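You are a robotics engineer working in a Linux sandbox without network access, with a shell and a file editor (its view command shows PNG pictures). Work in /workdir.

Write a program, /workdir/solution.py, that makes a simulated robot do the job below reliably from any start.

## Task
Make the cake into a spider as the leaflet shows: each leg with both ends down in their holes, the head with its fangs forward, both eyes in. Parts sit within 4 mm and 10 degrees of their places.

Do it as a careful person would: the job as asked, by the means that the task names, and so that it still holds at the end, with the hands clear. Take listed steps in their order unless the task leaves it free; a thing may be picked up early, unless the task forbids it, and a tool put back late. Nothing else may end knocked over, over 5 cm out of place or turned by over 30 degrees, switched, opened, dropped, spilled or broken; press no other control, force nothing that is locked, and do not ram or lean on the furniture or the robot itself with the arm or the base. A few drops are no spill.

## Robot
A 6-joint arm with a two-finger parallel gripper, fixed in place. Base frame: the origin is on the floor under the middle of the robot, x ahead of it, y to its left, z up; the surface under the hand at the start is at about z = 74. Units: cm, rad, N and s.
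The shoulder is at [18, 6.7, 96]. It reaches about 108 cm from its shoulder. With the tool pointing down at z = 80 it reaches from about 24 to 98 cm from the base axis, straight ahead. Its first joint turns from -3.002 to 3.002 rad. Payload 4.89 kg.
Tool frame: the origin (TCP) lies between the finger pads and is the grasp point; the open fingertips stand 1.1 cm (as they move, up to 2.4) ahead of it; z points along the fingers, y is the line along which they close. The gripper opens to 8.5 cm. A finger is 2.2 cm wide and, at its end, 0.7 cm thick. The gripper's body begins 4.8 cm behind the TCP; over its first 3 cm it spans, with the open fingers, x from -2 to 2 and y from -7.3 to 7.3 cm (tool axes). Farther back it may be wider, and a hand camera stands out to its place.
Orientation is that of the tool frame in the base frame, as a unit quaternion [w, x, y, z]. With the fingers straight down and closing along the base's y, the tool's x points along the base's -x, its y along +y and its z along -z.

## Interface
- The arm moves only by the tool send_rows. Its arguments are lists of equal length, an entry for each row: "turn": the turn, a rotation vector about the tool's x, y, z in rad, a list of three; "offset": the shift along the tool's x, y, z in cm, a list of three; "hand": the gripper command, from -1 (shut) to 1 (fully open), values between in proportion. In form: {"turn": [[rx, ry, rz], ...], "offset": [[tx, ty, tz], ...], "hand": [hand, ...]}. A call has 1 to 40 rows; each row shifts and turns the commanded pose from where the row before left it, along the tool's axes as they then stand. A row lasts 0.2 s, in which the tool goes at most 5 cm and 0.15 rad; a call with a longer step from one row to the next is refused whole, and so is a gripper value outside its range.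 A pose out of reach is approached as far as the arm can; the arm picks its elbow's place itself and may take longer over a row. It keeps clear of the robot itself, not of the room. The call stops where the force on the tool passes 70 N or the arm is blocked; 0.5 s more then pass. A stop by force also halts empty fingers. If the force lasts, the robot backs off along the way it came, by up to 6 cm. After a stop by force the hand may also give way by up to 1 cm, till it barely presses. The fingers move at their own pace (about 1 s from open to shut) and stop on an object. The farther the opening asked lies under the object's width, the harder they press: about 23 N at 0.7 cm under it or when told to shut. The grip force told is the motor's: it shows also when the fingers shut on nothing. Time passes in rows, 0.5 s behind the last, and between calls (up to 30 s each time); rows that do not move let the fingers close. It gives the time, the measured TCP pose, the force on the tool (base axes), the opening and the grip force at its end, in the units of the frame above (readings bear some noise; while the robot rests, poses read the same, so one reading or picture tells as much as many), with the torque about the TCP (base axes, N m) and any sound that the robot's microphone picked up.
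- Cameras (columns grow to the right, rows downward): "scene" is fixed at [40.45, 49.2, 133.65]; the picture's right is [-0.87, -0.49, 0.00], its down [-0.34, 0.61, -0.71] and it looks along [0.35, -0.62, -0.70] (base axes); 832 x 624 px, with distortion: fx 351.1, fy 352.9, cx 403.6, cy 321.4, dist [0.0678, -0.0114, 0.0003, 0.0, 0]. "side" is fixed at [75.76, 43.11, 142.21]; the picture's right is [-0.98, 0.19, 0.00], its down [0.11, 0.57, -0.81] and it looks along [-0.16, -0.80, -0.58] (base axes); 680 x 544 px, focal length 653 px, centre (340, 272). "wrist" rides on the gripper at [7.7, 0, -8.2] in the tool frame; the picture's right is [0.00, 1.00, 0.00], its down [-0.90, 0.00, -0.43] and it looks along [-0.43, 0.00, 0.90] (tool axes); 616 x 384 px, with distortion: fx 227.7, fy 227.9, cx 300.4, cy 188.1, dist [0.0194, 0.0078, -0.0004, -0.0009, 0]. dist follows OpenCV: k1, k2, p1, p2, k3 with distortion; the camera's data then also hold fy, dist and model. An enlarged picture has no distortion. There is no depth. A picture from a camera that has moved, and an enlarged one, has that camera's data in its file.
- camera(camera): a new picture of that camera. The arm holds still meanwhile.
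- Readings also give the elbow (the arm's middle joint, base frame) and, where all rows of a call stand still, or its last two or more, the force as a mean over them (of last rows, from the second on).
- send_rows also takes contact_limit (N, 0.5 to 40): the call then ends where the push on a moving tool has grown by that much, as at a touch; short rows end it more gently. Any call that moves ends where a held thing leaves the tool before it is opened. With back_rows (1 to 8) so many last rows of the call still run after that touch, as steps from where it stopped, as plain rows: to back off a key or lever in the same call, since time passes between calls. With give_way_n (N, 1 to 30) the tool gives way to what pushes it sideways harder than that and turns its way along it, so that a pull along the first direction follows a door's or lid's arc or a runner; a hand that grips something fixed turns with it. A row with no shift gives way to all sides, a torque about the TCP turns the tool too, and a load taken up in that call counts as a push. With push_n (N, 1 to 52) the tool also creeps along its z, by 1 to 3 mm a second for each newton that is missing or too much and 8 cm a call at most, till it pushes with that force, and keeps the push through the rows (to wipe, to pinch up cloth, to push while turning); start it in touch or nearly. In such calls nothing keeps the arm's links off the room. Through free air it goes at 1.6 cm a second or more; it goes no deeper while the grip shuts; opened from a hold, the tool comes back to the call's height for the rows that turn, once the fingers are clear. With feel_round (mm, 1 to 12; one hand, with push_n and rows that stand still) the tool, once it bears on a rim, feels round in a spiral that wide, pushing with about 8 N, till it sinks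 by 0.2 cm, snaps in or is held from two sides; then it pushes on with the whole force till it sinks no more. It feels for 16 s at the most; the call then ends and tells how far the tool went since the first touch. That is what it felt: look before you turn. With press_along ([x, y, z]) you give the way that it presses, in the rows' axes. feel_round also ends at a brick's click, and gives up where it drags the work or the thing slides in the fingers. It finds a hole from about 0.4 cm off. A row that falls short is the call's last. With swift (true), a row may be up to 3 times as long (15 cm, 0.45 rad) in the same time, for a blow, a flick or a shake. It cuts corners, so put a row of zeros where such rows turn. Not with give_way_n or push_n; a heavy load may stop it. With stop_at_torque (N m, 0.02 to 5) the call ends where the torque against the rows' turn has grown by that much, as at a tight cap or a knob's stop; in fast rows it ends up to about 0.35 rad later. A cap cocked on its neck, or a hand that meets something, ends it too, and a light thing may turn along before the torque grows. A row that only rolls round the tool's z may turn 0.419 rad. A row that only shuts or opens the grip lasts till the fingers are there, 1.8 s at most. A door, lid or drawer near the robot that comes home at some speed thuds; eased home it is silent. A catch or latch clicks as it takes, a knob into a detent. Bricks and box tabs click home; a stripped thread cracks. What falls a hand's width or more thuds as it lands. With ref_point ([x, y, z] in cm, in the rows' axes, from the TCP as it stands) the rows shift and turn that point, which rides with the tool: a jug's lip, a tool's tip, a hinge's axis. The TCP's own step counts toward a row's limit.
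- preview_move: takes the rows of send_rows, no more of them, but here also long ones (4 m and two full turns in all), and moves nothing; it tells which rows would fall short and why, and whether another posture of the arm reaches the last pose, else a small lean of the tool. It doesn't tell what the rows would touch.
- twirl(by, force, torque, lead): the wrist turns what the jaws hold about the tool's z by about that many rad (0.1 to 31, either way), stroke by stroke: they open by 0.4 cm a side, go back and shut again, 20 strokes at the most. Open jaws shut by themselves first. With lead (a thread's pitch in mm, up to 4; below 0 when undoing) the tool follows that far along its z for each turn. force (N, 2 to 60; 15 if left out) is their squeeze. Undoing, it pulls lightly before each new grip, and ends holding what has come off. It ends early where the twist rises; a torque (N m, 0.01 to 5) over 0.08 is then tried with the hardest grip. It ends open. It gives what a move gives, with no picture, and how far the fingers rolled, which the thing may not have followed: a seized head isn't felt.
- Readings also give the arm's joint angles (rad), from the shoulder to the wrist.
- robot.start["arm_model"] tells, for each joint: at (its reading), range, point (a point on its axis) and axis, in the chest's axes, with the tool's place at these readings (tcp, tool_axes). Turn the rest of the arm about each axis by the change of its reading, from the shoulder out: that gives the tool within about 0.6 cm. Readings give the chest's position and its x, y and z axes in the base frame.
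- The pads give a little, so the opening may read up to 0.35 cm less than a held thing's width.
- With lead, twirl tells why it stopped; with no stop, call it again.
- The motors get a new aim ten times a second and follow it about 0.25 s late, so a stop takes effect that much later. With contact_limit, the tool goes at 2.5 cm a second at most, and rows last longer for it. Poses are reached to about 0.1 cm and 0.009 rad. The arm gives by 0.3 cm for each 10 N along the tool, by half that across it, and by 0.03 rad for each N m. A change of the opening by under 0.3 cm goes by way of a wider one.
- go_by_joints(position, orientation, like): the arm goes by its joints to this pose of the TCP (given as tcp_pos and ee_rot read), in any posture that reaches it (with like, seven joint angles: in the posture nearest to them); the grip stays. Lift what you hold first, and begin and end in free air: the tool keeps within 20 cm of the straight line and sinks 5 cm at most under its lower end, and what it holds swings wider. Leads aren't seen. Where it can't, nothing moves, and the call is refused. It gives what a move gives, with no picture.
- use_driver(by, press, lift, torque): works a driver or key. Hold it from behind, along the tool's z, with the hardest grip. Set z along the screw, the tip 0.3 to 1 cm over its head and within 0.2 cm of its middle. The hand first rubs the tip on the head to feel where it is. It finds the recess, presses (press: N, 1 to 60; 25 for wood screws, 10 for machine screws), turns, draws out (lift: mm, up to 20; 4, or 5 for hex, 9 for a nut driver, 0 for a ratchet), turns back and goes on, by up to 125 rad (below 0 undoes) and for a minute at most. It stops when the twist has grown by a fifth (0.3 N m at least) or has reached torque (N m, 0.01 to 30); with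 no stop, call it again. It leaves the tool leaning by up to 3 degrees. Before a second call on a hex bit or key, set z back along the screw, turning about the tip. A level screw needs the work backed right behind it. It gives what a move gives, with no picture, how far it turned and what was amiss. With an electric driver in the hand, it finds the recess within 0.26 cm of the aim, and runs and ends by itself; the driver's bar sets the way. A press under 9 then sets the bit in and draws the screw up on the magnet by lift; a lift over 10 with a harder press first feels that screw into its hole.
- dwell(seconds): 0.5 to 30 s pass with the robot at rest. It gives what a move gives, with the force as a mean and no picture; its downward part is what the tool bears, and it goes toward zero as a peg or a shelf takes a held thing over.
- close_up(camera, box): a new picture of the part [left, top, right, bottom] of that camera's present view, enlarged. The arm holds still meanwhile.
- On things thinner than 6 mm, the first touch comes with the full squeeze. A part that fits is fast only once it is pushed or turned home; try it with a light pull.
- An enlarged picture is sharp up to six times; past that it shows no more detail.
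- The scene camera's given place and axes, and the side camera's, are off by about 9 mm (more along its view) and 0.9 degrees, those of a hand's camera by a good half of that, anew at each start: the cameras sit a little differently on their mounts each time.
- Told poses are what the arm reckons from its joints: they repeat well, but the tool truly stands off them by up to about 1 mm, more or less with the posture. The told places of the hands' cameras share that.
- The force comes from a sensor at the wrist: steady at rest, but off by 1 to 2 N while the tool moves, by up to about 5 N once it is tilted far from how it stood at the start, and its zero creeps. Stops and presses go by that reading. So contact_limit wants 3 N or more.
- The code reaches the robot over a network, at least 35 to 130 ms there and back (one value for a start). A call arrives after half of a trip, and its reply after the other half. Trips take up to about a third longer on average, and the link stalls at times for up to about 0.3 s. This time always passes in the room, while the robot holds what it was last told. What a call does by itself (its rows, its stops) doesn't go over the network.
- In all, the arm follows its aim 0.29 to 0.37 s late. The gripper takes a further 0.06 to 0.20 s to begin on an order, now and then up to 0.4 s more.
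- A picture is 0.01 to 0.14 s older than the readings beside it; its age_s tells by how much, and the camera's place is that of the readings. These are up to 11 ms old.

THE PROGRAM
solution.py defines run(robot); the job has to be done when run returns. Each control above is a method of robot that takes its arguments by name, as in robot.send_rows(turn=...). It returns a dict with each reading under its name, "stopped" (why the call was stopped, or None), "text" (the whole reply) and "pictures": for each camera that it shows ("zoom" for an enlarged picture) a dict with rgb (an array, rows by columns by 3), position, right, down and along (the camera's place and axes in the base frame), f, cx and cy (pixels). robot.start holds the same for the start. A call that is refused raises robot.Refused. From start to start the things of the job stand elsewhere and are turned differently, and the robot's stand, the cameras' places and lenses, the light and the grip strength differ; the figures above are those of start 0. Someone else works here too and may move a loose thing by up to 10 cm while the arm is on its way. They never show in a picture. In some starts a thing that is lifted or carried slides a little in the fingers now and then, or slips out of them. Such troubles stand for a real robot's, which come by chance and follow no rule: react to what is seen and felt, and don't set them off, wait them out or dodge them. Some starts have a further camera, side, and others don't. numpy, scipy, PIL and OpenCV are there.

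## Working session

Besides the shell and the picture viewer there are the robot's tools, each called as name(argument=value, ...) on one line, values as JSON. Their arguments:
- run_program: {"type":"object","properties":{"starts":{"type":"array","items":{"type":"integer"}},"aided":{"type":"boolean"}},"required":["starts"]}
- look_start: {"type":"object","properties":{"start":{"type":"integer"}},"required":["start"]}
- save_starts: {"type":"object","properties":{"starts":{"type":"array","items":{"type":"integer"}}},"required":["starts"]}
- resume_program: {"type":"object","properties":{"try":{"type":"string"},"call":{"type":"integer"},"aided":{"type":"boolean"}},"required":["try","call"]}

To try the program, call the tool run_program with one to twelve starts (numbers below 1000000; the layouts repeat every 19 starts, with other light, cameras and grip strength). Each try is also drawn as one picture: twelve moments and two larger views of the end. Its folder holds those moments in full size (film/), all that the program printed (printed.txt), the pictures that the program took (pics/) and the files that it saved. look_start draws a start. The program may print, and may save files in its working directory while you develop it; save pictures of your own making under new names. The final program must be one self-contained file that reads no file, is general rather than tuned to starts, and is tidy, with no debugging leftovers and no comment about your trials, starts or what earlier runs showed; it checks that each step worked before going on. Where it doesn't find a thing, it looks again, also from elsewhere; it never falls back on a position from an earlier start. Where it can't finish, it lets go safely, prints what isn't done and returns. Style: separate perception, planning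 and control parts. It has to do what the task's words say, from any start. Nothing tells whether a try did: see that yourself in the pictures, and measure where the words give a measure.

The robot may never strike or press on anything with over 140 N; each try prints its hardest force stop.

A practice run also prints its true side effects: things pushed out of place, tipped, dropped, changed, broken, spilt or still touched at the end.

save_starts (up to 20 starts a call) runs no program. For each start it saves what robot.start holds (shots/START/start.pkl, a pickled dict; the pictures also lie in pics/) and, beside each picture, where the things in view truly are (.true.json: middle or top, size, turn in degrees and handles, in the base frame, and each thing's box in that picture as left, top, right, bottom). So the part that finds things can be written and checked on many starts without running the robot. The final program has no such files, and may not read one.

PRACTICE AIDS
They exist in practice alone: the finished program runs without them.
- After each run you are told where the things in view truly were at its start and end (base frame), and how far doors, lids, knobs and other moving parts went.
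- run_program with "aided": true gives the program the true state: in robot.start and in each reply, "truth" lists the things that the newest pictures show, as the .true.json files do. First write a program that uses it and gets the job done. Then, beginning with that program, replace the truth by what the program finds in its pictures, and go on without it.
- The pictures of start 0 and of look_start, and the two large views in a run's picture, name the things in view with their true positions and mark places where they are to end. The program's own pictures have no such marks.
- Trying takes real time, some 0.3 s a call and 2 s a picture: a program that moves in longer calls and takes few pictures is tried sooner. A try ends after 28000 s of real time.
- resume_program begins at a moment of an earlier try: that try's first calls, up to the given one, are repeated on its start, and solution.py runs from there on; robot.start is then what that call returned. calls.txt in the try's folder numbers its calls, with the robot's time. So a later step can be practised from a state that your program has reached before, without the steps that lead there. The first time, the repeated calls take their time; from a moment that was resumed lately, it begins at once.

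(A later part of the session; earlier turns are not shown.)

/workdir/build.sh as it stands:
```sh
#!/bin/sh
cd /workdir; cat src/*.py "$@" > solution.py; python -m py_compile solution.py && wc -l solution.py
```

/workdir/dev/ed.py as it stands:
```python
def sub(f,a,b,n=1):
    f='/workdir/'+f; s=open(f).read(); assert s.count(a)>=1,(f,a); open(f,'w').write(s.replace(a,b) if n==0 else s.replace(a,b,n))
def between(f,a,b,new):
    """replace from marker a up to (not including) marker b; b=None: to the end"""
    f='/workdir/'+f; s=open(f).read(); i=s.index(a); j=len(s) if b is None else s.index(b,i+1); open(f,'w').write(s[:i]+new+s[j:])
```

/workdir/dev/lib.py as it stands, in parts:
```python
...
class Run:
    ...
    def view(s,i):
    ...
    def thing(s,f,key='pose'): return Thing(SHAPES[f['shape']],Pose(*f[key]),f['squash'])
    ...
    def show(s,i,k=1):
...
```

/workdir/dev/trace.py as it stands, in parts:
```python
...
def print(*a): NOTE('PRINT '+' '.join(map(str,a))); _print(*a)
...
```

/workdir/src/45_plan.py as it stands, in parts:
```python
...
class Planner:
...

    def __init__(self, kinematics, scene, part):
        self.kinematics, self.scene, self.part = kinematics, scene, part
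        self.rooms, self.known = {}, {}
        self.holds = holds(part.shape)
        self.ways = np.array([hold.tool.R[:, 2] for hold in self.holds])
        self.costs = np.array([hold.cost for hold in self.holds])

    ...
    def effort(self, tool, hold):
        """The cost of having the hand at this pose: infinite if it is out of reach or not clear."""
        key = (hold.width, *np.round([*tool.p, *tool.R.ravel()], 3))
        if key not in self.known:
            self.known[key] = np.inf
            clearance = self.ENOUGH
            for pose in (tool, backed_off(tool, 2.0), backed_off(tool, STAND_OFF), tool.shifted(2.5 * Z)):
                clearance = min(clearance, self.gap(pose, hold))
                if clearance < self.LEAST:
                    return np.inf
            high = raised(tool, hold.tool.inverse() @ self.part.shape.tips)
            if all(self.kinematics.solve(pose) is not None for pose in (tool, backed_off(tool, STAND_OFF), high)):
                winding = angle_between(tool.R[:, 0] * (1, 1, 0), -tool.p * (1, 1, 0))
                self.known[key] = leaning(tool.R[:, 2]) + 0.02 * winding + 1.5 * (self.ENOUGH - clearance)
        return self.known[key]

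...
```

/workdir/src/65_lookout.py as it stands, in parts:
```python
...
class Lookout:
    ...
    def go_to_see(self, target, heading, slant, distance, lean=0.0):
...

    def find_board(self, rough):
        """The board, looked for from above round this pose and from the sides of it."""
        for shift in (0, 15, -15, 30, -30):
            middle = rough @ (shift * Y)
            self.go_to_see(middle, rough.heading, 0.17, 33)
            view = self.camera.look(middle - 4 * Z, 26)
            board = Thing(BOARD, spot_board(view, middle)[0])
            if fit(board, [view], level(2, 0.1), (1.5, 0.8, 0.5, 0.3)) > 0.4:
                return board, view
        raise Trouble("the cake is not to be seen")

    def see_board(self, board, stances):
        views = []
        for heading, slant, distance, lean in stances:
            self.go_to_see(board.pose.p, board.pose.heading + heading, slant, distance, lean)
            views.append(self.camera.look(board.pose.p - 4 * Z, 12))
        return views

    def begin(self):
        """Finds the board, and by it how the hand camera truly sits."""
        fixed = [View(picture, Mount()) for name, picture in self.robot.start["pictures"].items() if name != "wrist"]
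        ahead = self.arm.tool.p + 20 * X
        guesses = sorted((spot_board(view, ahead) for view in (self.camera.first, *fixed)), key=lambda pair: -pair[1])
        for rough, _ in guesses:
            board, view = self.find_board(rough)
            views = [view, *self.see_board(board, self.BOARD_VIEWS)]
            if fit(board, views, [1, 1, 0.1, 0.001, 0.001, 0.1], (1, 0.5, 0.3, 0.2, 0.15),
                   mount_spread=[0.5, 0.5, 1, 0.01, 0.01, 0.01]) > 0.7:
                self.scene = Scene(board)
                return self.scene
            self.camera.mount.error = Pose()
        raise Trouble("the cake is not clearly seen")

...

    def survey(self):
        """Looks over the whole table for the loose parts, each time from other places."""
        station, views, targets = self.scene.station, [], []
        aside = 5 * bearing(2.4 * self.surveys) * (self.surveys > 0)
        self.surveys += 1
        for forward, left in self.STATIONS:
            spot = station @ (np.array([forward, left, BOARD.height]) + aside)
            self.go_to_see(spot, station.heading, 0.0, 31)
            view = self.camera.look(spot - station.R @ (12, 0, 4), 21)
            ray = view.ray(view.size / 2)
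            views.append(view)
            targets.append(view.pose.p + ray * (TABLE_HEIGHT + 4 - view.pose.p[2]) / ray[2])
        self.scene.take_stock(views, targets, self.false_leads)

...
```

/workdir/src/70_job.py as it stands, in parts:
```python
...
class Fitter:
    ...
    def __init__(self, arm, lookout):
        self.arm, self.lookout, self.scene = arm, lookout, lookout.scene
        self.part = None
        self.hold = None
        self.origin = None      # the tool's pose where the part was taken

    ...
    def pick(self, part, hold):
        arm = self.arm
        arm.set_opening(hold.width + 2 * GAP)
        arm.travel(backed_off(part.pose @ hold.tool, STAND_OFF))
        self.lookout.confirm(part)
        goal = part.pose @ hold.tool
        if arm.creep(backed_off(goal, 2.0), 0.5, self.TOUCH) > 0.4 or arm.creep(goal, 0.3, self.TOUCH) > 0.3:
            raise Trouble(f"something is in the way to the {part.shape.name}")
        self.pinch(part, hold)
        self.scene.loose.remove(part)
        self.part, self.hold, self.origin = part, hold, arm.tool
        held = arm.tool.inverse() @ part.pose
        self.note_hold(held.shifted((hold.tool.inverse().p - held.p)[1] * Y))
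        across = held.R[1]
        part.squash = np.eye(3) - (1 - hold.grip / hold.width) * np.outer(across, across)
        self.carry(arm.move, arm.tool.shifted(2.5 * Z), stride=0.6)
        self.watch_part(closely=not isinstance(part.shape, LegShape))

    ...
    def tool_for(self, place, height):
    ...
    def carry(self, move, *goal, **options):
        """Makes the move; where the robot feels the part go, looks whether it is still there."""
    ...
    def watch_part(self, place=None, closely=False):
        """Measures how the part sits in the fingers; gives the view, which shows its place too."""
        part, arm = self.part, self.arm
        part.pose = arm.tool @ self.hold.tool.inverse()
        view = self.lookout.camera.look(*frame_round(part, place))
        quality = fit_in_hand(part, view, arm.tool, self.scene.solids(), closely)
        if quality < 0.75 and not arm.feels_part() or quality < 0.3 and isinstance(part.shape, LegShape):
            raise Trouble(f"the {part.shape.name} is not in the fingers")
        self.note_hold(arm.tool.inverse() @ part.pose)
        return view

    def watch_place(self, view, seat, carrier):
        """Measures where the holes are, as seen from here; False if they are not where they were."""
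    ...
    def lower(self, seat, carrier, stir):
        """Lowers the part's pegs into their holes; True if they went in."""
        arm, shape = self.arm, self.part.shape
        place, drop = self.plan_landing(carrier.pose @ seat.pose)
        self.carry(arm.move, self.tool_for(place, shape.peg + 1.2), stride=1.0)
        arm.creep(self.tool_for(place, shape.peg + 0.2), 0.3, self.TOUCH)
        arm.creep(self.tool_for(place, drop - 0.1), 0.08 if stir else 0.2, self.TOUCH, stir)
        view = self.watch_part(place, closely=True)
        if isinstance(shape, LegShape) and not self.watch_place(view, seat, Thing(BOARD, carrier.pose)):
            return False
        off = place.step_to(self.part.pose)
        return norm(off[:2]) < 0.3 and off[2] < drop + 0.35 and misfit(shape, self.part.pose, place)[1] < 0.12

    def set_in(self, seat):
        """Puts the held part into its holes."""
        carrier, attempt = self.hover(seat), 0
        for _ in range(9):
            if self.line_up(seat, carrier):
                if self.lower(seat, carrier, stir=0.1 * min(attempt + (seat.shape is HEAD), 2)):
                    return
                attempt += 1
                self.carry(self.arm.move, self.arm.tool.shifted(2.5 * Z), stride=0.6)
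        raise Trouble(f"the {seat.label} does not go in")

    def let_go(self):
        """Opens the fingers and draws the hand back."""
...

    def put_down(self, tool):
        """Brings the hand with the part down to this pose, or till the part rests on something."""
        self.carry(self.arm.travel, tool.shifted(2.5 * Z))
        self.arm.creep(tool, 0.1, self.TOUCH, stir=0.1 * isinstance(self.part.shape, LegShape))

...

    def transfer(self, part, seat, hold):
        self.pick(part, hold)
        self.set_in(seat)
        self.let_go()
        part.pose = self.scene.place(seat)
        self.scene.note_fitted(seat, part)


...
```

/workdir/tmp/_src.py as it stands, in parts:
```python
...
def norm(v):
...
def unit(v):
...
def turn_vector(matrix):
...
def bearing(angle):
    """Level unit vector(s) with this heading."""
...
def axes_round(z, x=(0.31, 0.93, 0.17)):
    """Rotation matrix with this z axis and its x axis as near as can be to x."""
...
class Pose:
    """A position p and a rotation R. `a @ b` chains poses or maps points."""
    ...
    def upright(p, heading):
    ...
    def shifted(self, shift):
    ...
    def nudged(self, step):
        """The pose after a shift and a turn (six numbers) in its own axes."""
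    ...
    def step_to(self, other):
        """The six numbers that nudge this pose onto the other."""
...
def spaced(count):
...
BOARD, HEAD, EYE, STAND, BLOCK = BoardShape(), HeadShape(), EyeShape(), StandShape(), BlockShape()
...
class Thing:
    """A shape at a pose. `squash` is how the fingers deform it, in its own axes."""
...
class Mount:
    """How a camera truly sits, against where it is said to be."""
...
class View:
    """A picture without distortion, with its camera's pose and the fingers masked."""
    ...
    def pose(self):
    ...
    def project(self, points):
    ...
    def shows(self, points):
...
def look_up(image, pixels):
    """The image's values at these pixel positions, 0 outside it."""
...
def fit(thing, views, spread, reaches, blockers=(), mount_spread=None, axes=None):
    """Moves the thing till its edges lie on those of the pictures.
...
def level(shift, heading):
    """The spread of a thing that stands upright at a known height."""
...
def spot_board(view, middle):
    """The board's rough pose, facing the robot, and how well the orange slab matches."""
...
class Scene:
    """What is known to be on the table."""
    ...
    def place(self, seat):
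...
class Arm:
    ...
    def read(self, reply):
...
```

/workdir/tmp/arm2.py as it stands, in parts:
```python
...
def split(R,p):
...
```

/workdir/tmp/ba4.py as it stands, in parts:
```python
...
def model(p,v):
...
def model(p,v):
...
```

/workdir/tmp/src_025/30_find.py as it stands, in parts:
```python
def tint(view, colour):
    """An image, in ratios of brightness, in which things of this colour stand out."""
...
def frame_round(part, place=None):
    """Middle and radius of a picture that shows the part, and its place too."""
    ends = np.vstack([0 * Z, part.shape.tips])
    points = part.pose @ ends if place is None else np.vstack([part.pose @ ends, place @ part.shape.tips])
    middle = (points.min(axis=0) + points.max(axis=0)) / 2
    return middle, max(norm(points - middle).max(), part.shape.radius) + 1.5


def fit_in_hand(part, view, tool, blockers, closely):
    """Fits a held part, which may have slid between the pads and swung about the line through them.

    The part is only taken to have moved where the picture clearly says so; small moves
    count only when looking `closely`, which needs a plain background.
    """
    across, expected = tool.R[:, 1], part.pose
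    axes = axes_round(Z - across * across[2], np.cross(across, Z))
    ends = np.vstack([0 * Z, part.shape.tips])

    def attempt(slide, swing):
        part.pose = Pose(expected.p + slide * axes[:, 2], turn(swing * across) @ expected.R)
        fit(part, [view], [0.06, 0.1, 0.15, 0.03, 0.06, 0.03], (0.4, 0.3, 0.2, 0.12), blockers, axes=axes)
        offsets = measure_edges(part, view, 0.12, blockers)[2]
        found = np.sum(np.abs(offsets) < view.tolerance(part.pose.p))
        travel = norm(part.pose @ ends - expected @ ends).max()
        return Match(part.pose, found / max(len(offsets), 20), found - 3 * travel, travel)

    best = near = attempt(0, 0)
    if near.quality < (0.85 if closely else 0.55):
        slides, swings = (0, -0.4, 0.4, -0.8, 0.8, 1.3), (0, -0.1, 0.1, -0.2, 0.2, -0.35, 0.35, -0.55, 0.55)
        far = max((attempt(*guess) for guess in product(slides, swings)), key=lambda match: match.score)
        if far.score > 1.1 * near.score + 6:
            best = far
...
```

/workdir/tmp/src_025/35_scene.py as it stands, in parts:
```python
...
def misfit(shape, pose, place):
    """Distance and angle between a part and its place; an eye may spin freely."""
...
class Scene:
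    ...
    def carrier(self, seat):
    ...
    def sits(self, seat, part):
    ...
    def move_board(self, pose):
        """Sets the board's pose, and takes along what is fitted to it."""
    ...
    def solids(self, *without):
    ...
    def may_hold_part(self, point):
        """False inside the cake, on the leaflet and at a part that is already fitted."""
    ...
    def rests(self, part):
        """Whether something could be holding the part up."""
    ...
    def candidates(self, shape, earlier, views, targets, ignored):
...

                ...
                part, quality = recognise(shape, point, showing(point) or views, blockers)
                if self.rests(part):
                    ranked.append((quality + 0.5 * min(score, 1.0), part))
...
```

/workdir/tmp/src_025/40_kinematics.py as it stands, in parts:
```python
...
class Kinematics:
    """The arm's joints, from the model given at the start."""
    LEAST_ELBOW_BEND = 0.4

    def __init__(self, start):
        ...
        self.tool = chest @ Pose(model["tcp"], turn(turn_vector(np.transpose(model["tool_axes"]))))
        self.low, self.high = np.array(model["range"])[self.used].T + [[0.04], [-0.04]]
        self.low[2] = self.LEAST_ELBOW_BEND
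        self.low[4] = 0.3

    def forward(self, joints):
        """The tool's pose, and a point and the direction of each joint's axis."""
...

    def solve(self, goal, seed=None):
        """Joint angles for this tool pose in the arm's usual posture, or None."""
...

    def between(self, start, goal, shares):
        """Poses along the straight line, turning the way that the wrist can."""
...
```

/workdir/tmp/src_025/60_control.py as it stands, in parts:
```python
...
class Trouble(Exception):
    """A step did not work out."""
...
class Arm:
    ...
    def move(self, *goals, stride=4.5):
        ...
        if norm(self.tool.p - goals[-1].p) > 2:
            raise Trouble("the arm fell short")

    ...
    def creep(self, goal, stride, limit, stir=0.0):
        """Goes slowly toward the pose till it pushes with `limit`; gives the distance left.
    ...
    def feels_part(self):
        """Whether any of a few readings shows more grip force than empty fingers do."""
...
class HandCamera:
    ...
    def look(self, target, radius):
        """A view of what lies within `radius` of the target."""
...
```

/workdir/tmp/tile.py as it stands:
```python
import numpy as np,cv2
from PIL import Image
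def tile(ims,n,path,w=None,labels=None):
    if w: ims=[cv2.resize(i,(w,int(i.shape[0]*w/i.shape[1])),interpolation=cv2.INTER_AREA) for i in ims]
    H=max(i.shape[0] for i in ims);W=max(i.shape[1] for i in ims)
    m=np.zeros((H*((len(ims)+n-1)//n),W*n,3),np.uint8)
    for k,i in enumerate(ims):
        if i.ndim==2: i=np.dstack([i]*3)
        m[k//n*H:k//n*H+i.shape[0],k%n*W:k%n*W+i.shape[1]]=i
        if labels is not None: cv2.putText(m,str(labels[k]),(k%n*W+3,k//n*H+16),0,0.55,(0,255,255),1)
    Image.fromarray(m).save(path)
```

View /workdir/tmp/a.png

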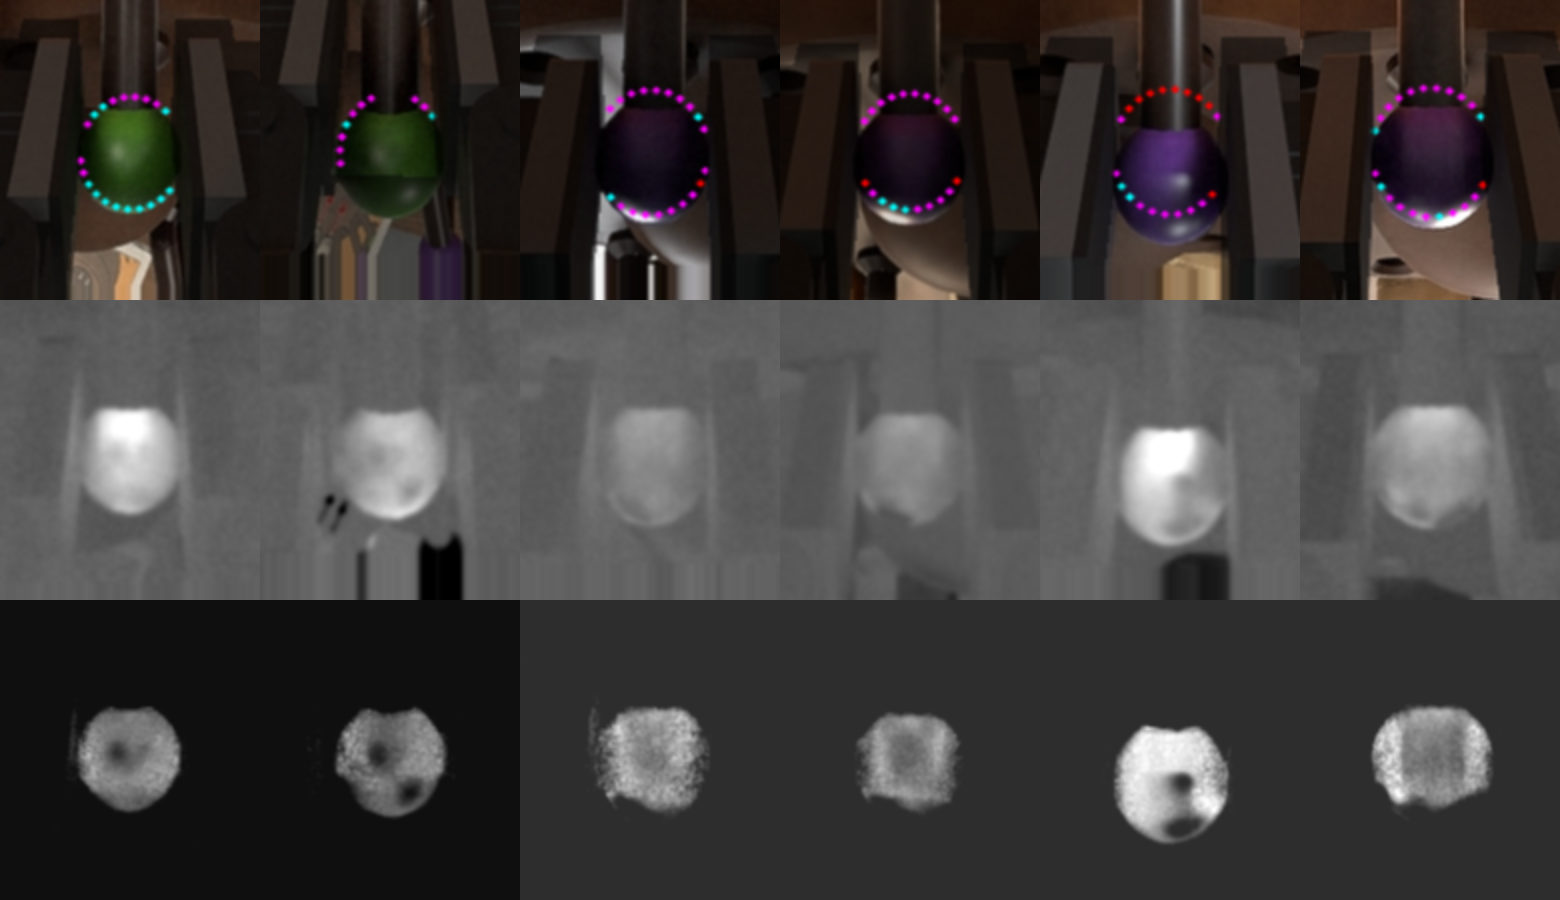

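```bash
cd /workdir && python - <<'E'
import sys; sys.path.insert(0,'dev')
from ed import *
sub('src/30_find.py','''def fit_in_hand(''','''def knee_slide(leg, view, way):
    """How far along `way` a held leg's knee shows from where it was expected, and how fully it shows."""
    patch = np.float32(cv2.GaussianBlur(tint(view, leg.shape.colour), (0, 0), 1.0) > 0.22)
    face = np.vstack([radius * bearing(2 * np.pi * spaced(16)) for radius in (0.3, 0.5, 0.62)])
    slides = np.arange(-30, 50) * 0.05
    points = leg.pose.p + slides[:, None, None] * way + face @ axes_round(view.pose.p - leg.pose.p).T
    cover = look_up(patch, view.project(points)).mean(axis=1)
    best = np.argmax(cover - 0.15 * np.abs(slides))
    return slides[best], cover[best]


def fit_in_hand(''')
E
cat > dev/t_low.py <<'E'
exec(open('/workdir/dev/lib.py').read())
rows=[]
for d in sorted(glob.glob('runs/02[57]_start*')):
    r=Run(d.split('/')[-1]); bf=[f for f in r.fits if f['who']=='begin']
    if not bf: continue
    sc=Scene(r.thing(bf[-1]))
    for f in r.fits:
        if f['who']=='fit_in_hand' and 'leg' in f['shape']:
            p=Pose(*f['prior']); seat=min(sc.seats,key=lambda s:norm(sc.place(s).p-p.p) if s.carrier=='board' else 99); place=sc.place(seat)
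            v=r.view(f['views'][0]); th=r.thing(f,'prior'); s,c=knee_slide(th,v,Z); low=norm(place.p-p.p)<1
            T=[t for t in v.truth if 'chocolate leg' in t['name'] and norm((np.array(t['centre'])-p.p)[:2])<1.5]
            tz=T[0]['foot_top_z'][1]-.7-p.p[2] if T else np.nan
            old=f['pose'][0][2]-p.p[2]; rows.append((tz,old,s,c))
            if max(abs(s),abs(old),abs(np.nan_to_num(tz)))>.3 or c<.8: print(d[5:],f['views'],'LOW' if low else '   ','true %.2f old %.2f new %.2f cover %.2f'%rows[-1])
R=np.array(rows); print(len(R),np.nanmean(R,0),np.nanstd(R,0),np.nanmean(R[:,2]-R[:,0]),np.nanstd(R[:,2]-R[:,0]))
E
python dev/t_low.py
```

```text
025_start22 [43]     true 0.15 old 0.00 new -0.05 cover 0.79
025_start22 [44]     true 0.17 old 0.02 new 0.00 cover 0.67
025_start22 [45]     true 0.05 old 0.03 new -0.05 cover 0.75
025_start22 [46] LOW true 0.12 old 0.09 new 0.20 cover 0.64
025_start22 [51] LOW true 0.21 old 0.18 new 0.30 cover 0.98
025_start22 [54]     true -0.02 old 0.00 new 0.05 cover 0.64
025_start22 [55]     true 0.01 old -0.03 new -0.15 cover 0.65
025_start22 [56] LOW true 0.11 old 0.13 new 0.25 cover 0.54
025_start25 [22] LOW true 0.39 old 0.36 new 0.30 cover 0.97
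025_start25 [50] LOW true 0.09 old 0.70 new 0.05 cover 1.00
025_start25 [51]     true -0.51 old 0.00 new -0.45 cover 1.00
025_start26 [22] LOW true 0.51 old 0.57 new 0.30 cover 0.98
025_start26 [24] LOW true 1.45 old 0.97 new 0.80 cover 1.00
025_start26 [25]     true 0.60 old 0.05 new -0.10 cover 1.00
025_start26 [41]     true 0.31 old 0.07 new 0.00 cover 1.00
025_start26 [60]     true 0.47 old -0.04 new -0.05 cover 0.71
025_start26 [62] LOW true 0.11 old 0.13 new 0.15 cover 0.73
025_start26 [67] LOW true 0.53 old 0.39 new 0.50 cover 0.86
025_start27 [55] LOW true 0.31 old 0.03 new -0.10 cover 0.96
025_start27 [70]     true 0.48 old 0.00 new -0.20 cover 0.98
025_start27 [71]     true 0.42 old -0.07 new -0.20 cover 0.97
025_start29 [43]     true 0.51 old 0.00 new -0.15 cover 1.00
025_start29 [44]     true 0.49 old 0.04 new -0.05 cover 0.98
025_start31 [32] LOW true 0.21 old 0.83 new 0.05 cover 1.00
025_start31 [33]     true -0.58 old -0.65 new -0.80 cover 0.99
025_start32 [53]     true 0.54 old 0.00 new -0.10 cover 0.97
025_start32 [54]     true 0.53 old 0.08 new -0.05 cover 0.87
027_start11 [56] LOW true 0.70 old 0.62 new 0.50 cover 0.93
027_start2 [50] LOW true 0.57 old 0.60 new 0.60 cover 1.00
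027_start2 [52] LOW true 0.08 old 0.80 new 0.00 cover 0.99
027_start2 [53]     true -0.65 old 0.00 new -0.60 cover 0.97
027_start2 [54] LOW true 1.19 old 0.91 new 0.85 cover 0.95
027_start2 [55]     true 0.41 old 0.02 new -0.05 cover 0.94
027_start2 [57] LOW true 0.11 old 0.78 new 0.20 cover 0.90
027_start2 [58]     true -0.63 old -0.01 new -0.60 cover 0.90
027_start2 [59] LOW true 1.54 old 1.30 new 0.65 cover 0.17
027_start2 [60]     true -1.39 old -0.12 new -1.45 cover 0.83
027_start2 [61]     true -1.26 old -0.13 new -1.30 cover 0.71
027_start2 [62]     true -1.07 old -0.13 new -1.25 cover 0.55
027_start2 [79]     true 0.44 old 0.00 new 0.00 cover 1.00
027_start33 [45] LOW true 0.33 old 0.07 new 0.00 cover 0.98
027_start33 [53]     true 0.56 old 0.00 new -0.20 cover 1.00
027_start33 [54]     true 0.45 old -0.10 new -0.10 cover 0.97
027_start36 [22] LOW true 0.48 old 0.36 new 0.30 cover 0.96
027_start36 [32] LOW true 0.20 old 0.82 new 0.00 cover 1.00
027_start36 [33]     true -0.54 old -0.64 new -0.80 cover 0.99
027_start36 [40] LOW true 0.39 old 0.00 new 0.10 cover 1.00
027_start36 [63] LOW true 0.32 old 0.16 new 0.15 cover 0.98
027_start37 [43]     true 0.38 old 0.00 new -0.05 cover 0.98
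027_start40 [43]     true 0.44 old 0.00 new -0.05 cover 0.88
027_start40 [44]     true 0.40 old -0.02 new -0.10 cover 0.79
027_start40 [46] LOW true 0.27 old 0.19 new 0.10 cover 0.76
027_start40 [54]     true 0.09 old 0.00 new -0.05 cover 0.59
027_start40 [55]     true 0.13 old -0.01 new 0.00 cover 0.57
027_start40 [56] LOW true 0.15 old 0.01 new -0.05 cover 0.58
718 [ 0.086  0.031 -0.018  0.979] [0.17  0.118 0.134 0.063] -0.10445153063137282 0.11599801380023907
```

```bash
cd /workdir && python - <<'E'
exec(open('dev/lib.py').read())
ims=[]
for n,i in (('025_start22',56),('025_start22',44),('027_start40',55),('025_start26',60),('027_start2',59),('027_start2',62)):
    r=Run(n); v=r.view(i); f=[f for f in r.fits if f['who']=='fit_in_hand' and f['views']==[i]][0]; th=r.thing(f,'prior')
    c=np.int32(v.project(th.pose.p)); col=th.shape.colour
    t=np.clip(tint(v,col)*500,0,255).astype(np.uint8)
    crop=lambda im:cv2.resize(cv2.getRectSubPix(im,(130,150),(float(c[0]),float(c[1]))),None,fx=2,fy=2)
    ims.append(np.vstack([crop(v.rgb),crop(np.dstack([t]*3))]))
tile(ims,6,'tmp/a.png')
E
```

```text
(no output)
```

View /workdir/tmp/a.png

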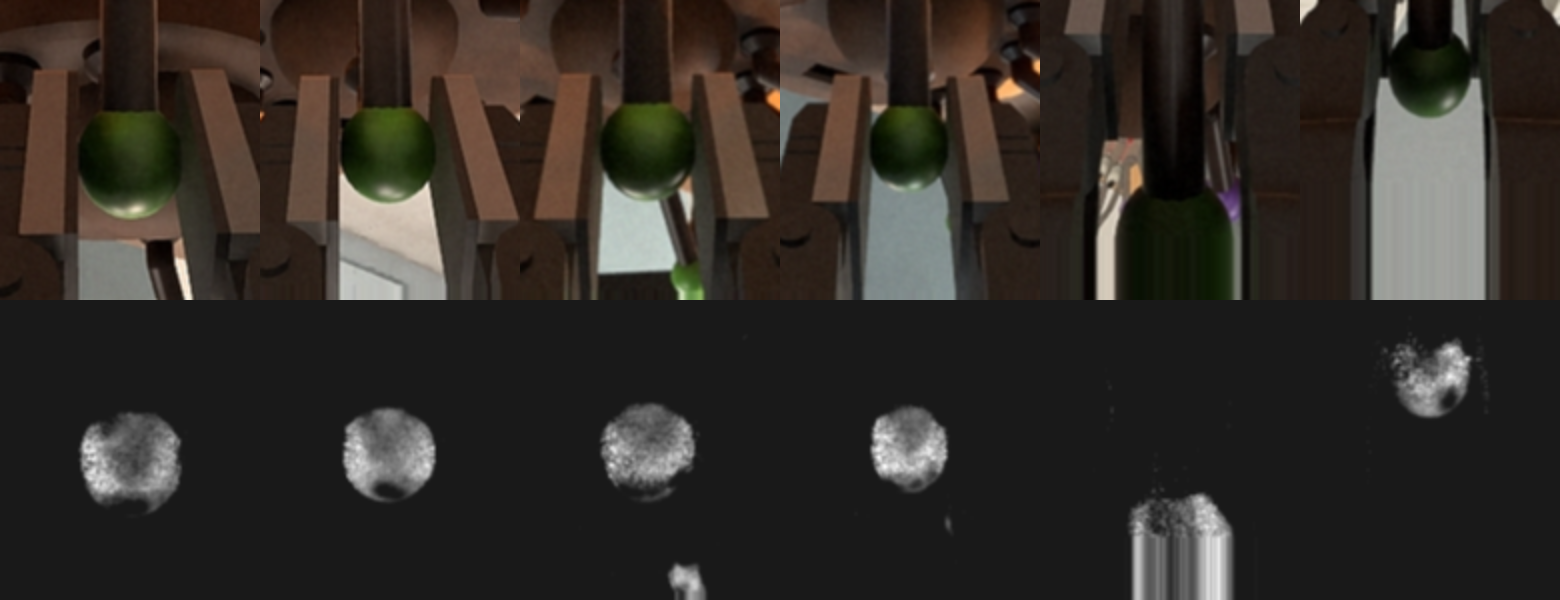

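```bash
cd /workdir && python - <<'E'
import sys; sys.path.insert(0,'dev')
from ed import *
sub('src/30_find.py','''    patch = np.float32(cv2.GaussianBlur(tint(view, leg.shape.colour), (0, 0), 1.0) > 0.22)
''','''    image = cv2.GaussianBlur(tint(view, leg.shape.colour), (0, 0), 1.0)
    patch = np.float32(image > image.min() + 0.05)
''')
E
python dev/t_low.py | awk '{c=$NF; if (c<0.8 || NR>0 && $1 ~ /^7/) print}'
python - <<'E'
import sys; sys.path.insert(0,'/workdir/dev')
from ed import *
sub('src/30_find.py','''expected, and how fully it shows."""''','''expected; None if it does not show."""''')
sub('src/30_find.py','''    return slides[best], cover[best]
''','''    return slides[best] if cover[best] > 0.5 else None
''')
sub('src/30_find.py','''    ends = np.vstack([0 * Z, part.shape.tips])

    def attempt''','''    ends = np.vstack([0 * Z, part.shape.tips])
    slides, swings = (0, -0.4, 0.4, -0.8, 0.8, 1.3), (0, -0.1, 0.1, -0.2, 0.2, -0.35, 0.35, -0.55, 0.55)
    if isinstance(part.shape, LegShape) and (slid := knee_slide(part, view, axes[:, 2])) is not None:
        expected, slides = expected.shifted(slid * (abs(slid) > 0.2) * axes[:, 2]), (0,)

    def attempt''')
sub('src/30_find.py','''        slides, swings = (0, -0.4, 0.4, -0.8, 0.8, 1.3), (0, -0.1, 0.1, -0.2, 0.2, -0.35, 0.35, -0.55, 0.55)
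        far''','''        far''')
# candidates
sub('src/35_scene.py','''                if self.rests(part):''','''                if self.may_hold_part(part.pose.p) and self.rests(part):''')
# kinematics
between('src/40_kinematics.py','    LEAST_ELBOW_BEND = 0.4','    def __init__','''    # Within these joint angles the arm is not stretched out, and clear of itself and of its stand.
    LOW = np.array([-1.84, -np.inf, 0.4, -np.inf, 0.3, -np.inf])
    HIGH = np.array([1.84, np.inf, 2.65, np.inf, 2.55, np.inf])

''')
sub('src/40_kinematics.py','''        self.low, self.high = np.array(model["range"])[self.used].T + [[0.04], [-0.04]]
        self.low[2] = self.LEAST_ELBOW_BEND
        self.low[4] = 0.3
''','''        low, high = np.array(model["range"])[self.used].T
        self.low, self.high = np.maximum(low + 0.04, self.LOW), np.minimum(high - 0.04, self.HIGH)
        self.barred = []    # joint angles that the arm would not go to
''')
between('src/40_kinematics.py','    def solve','    def between','''    def solve(self, goal):
        """Joint angles for this tool pose in the arm's usual posture, or None."""
        joints = self.home.copy()
        for _ in range(25):
            tool, points, axes = self.forward(joints)
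            error = np.append(goal.p - tool.p, 30 * turn_vector(goal.R @ tool.R.T))
            if norm(error) < 0.005:
                joints[5] = (joints[5] + np.pi) % (2 * np.pi) - np.pi
                return joints
            effect = np.hstack([np.cross(axes, tool.p - points), 30 * axes])
            step = np.linalg.solve(effect @ effect.T + np.eye(6), effect @ error)
            joints += step / max(1, np.abs(step[:5]).max() / 0.5)
            joints[2] = max(joints[2], self.low[2] / 2)
        return None

    def reaches(self, pose):
        joints = self.solve(pose)
        return (joints is not None and np.all((self.low < joints) & (joints < self.high))
                and all(norm((joints - barred)[:5]) > 0.2 for barred in self.barred))

    def bar(self, pose):
        """Takes note that the arm would not go to this pose."""
        if (joints := self.solve(pose)) is not None:
            self.barred.append(joints)

    def within_reach(self, pose):
        """The pose, shifted and turned as little as needed to be reached; or None."""
        outward = unit(pose.p * (1, 1, 0))
        for pull, way, spin in product(np.arange(0, 40, 1.5), (-outward, X, outward), (0, 0.3)):
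            nearer = pose.shifted(pull * way).nudged([0, 0, 0, 0, 0, spin])
            if self.reaches(nearer):
                return nearer
        return None

''')
sub('src/45_plan.py','''self.kinematics.solve(pose) is not None for pose in''','''self.kinematics.reaches(pose) for pose in''')
sub('src/60_control.py','''            raise Trouble("the arm fell short")''','''            self.kinematics.bar(goals[-1])
            raise Trouble("the arm fell short")''')
# board
between('src/65_lookout.py','    def find_board','    def see_board','''    def find_board(self, rough):
        """The board, looked for from above round this pose and from the sides of it."""
        for shift in (0, 15, -15, 30, -30):
            middle = rough @ (shift * Y)
            self.go_to_see(middle, rough.heading, 0.17, 33)
            view = self.camera.look(middle - 4 * Z, 26)
            board = Thing(BOARD, spot_board(view, middle)[0])
            if fit(board, [view], [2, 2, 1.5, 0.02, 0.02, 0.1], (1.5, 0.8, 0.5, 0.3, 0.2)) > 0.45:
                board.pose = Pose.upright(np.append(board.pose.p[:2], rough.p[2]), board.pose.heading)
                return board, view
        raise Trouble("the cake is not to be seen")

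''')
between('src/65_lookout.py','    def begin','    def survey','''    def calibrate(self, rough):
        """Finds the board near this pose, and by it how the hand camera truly sits."""
        self.camera.mount.error = Pose()
        board, view = self.find_board(rough)
        views = [view, *self.see_board(board, self.BOARD_VIEWS)]
        if fit(board, views, [1, 1, 0.1, 0.001, 0.001, 0.1], (1.5, 1, 0.5, 0.3, 0.2, 0.15),
               mount_spread=[0.5, 0.5, 1, 0.01, 0.01, 0.01]) < 0.7:
            raise Trouble("the cake is not clearly seen")
        return board

    def begin(self):
        """Goes by each camera's first picture in turn, the clearest first, till the board is found."""
        fixed = [View(picture, Mount()) for name, picture in self.robot.start["pictures"].items() if name != "wrist"]
        ahead = self.arm.tool.p + 20 * X
        guesses = sorted((spot_board(view, ahead) for view in (self.camera.first, *fixed)), key=lambda pair: -pair[1])
        for rough, _ in guesses:
            try:
                self.scene = Scene(self.calibrate(rough))
                return self.scene
            except Trouble as trouble:
                print(f"Looking for the cake: {trouble}")
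        raise Trouble("the cake is not found")

    def refind_board(self):
        """Finds the board anew, with all that is on it."""
        board, view = self.find_board(self.scene.board.pose)
        self.scene.move_board(board.pose)
        views = [view, *self.see_board(board, self.BOARD_VIEWS[::3])]
        fit(board, views, level(0.5, 0.03), (0.6, 0.3, 0.2, 0.15), self.scene.solids(self.scene.board))
        self.scene.move_board(board.pose)

''')
# fitter
between('src/70_job.py','''        view = self.watch_part(place, closely=True)
        if isinstance(shape, LegShape) and not''','    def set_in','''        leg = isinstance(shape, LegShape)
        view = self.watch_part(place, closely=not leg)      # a foot in its hole cannot be measured
        if leg and not self.watch_place(view, seat, Thing(BOARD, carrier.pose)):
            return False
        off = place.step_to(self.part.pose)
        return norm(off[:2]) < 0.3 and off[2] < drop + 0.4 and misfit(shape, self.part.pose, place)[1] < 0.12

''')
sub('src/70_job.py','''        self.origin = None      # the tool's pose where the part was taken''','''        self.origin = None      # the part's pose before it was taken''')
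sub('src/70_job.py','''part, hold, arm.tool
''','''part, hold, part.pose
''')
between('src/70_job.py','    def put_down','    def transfer','''    def put_down(self, rest):
        """Lowers the held part to this pose, or till it rests on something."""
        self.carry(self.arm.travel, self.tool_for(rest, self.LOOK_HEIGHT))
        self.watch_part(closely=True)
        self.carry(self.arm.move, self.tool_for(rest, 2.5), stride=1.0)
        self.arm.creep(self.tool_for(rest, 0.0), 0.1, self.TOUCH, stir=0.1 * isinstance(self.part.shape, LegShape))

    def give_up(self):
        """Frees the hand; a part that is still in it goes back to where it was taken."""
        try:
            if self.part is not None and self.arm.feels_part():
                self.put_down(self.origin)
        finally:
            self.let_go()

    def shift(self, part, hold, rest):
        """Puts a part down elsewhere on the table, turned another way."""
        self.pick(part, hold)
        self.put_down(rest)
        self.let_go()
        part.pose = rest
        self.scene.loose.append(part)

''')
E
grep -n "solve(" src/*.py
```

```text
027_start2 [59] LOW true 1.54 old 1.30 new 0.60 cover 0.39
718 [ 0.086  0.031 -0.016  0.997] [0.17  0.118 0.122 0.024] -0.10215348049209703 0.10912477141618934
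src/20_view.py:156:            step = np.linalg.solve((rows.T * weights) @ rows + stiffness,
src/30_find.py:39:    point = np.linalg.solve(across.sum(axis=0) + 1e-9 * np.eye(3), np.einsum("nij,nj->i", across, origins))
src/40_kinematics.py:34:    def solve(self, goal):
src/40_kinematics.py:44:            step = np.linalg.solve(effect @ effect.T + np.eye(6), effect @ error)
src/40_kinematics.py:50:        joints = self.solve(pose)
src/40_kinematics.py:56:        if (joints := self.solve(pose)) is not None:
src/40_kinematics.py:71:            first, last = self.solve(start), self.solve(goal)
```

```bash
cd /workdir && python - <<'E'
import sys; sys.path.insert(0,'/workdir/dev')
from ed import *
sub('src/70_job.py','''        if quality < 0.75 and not arm.feels_part() or quality < 0.3 and isinstance(part.shape, LegShape):
            raise Trouble(f"the {part.shape.name} is not in the fingers")
''','''        if quality < 0.75 and not arm.feels_part():
            raise Trouble(f"the {part.shape.name} is not in the fingers")
        if quality < 0.3 and place is not None and isinstance(part.shape, LegShape):
            raise Trouble(f"it is not clear how the {part.shape.name} hangs in the fingers")
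''')
E
./build.sh dev/trace.py
```

```text
1847 solution.py
```

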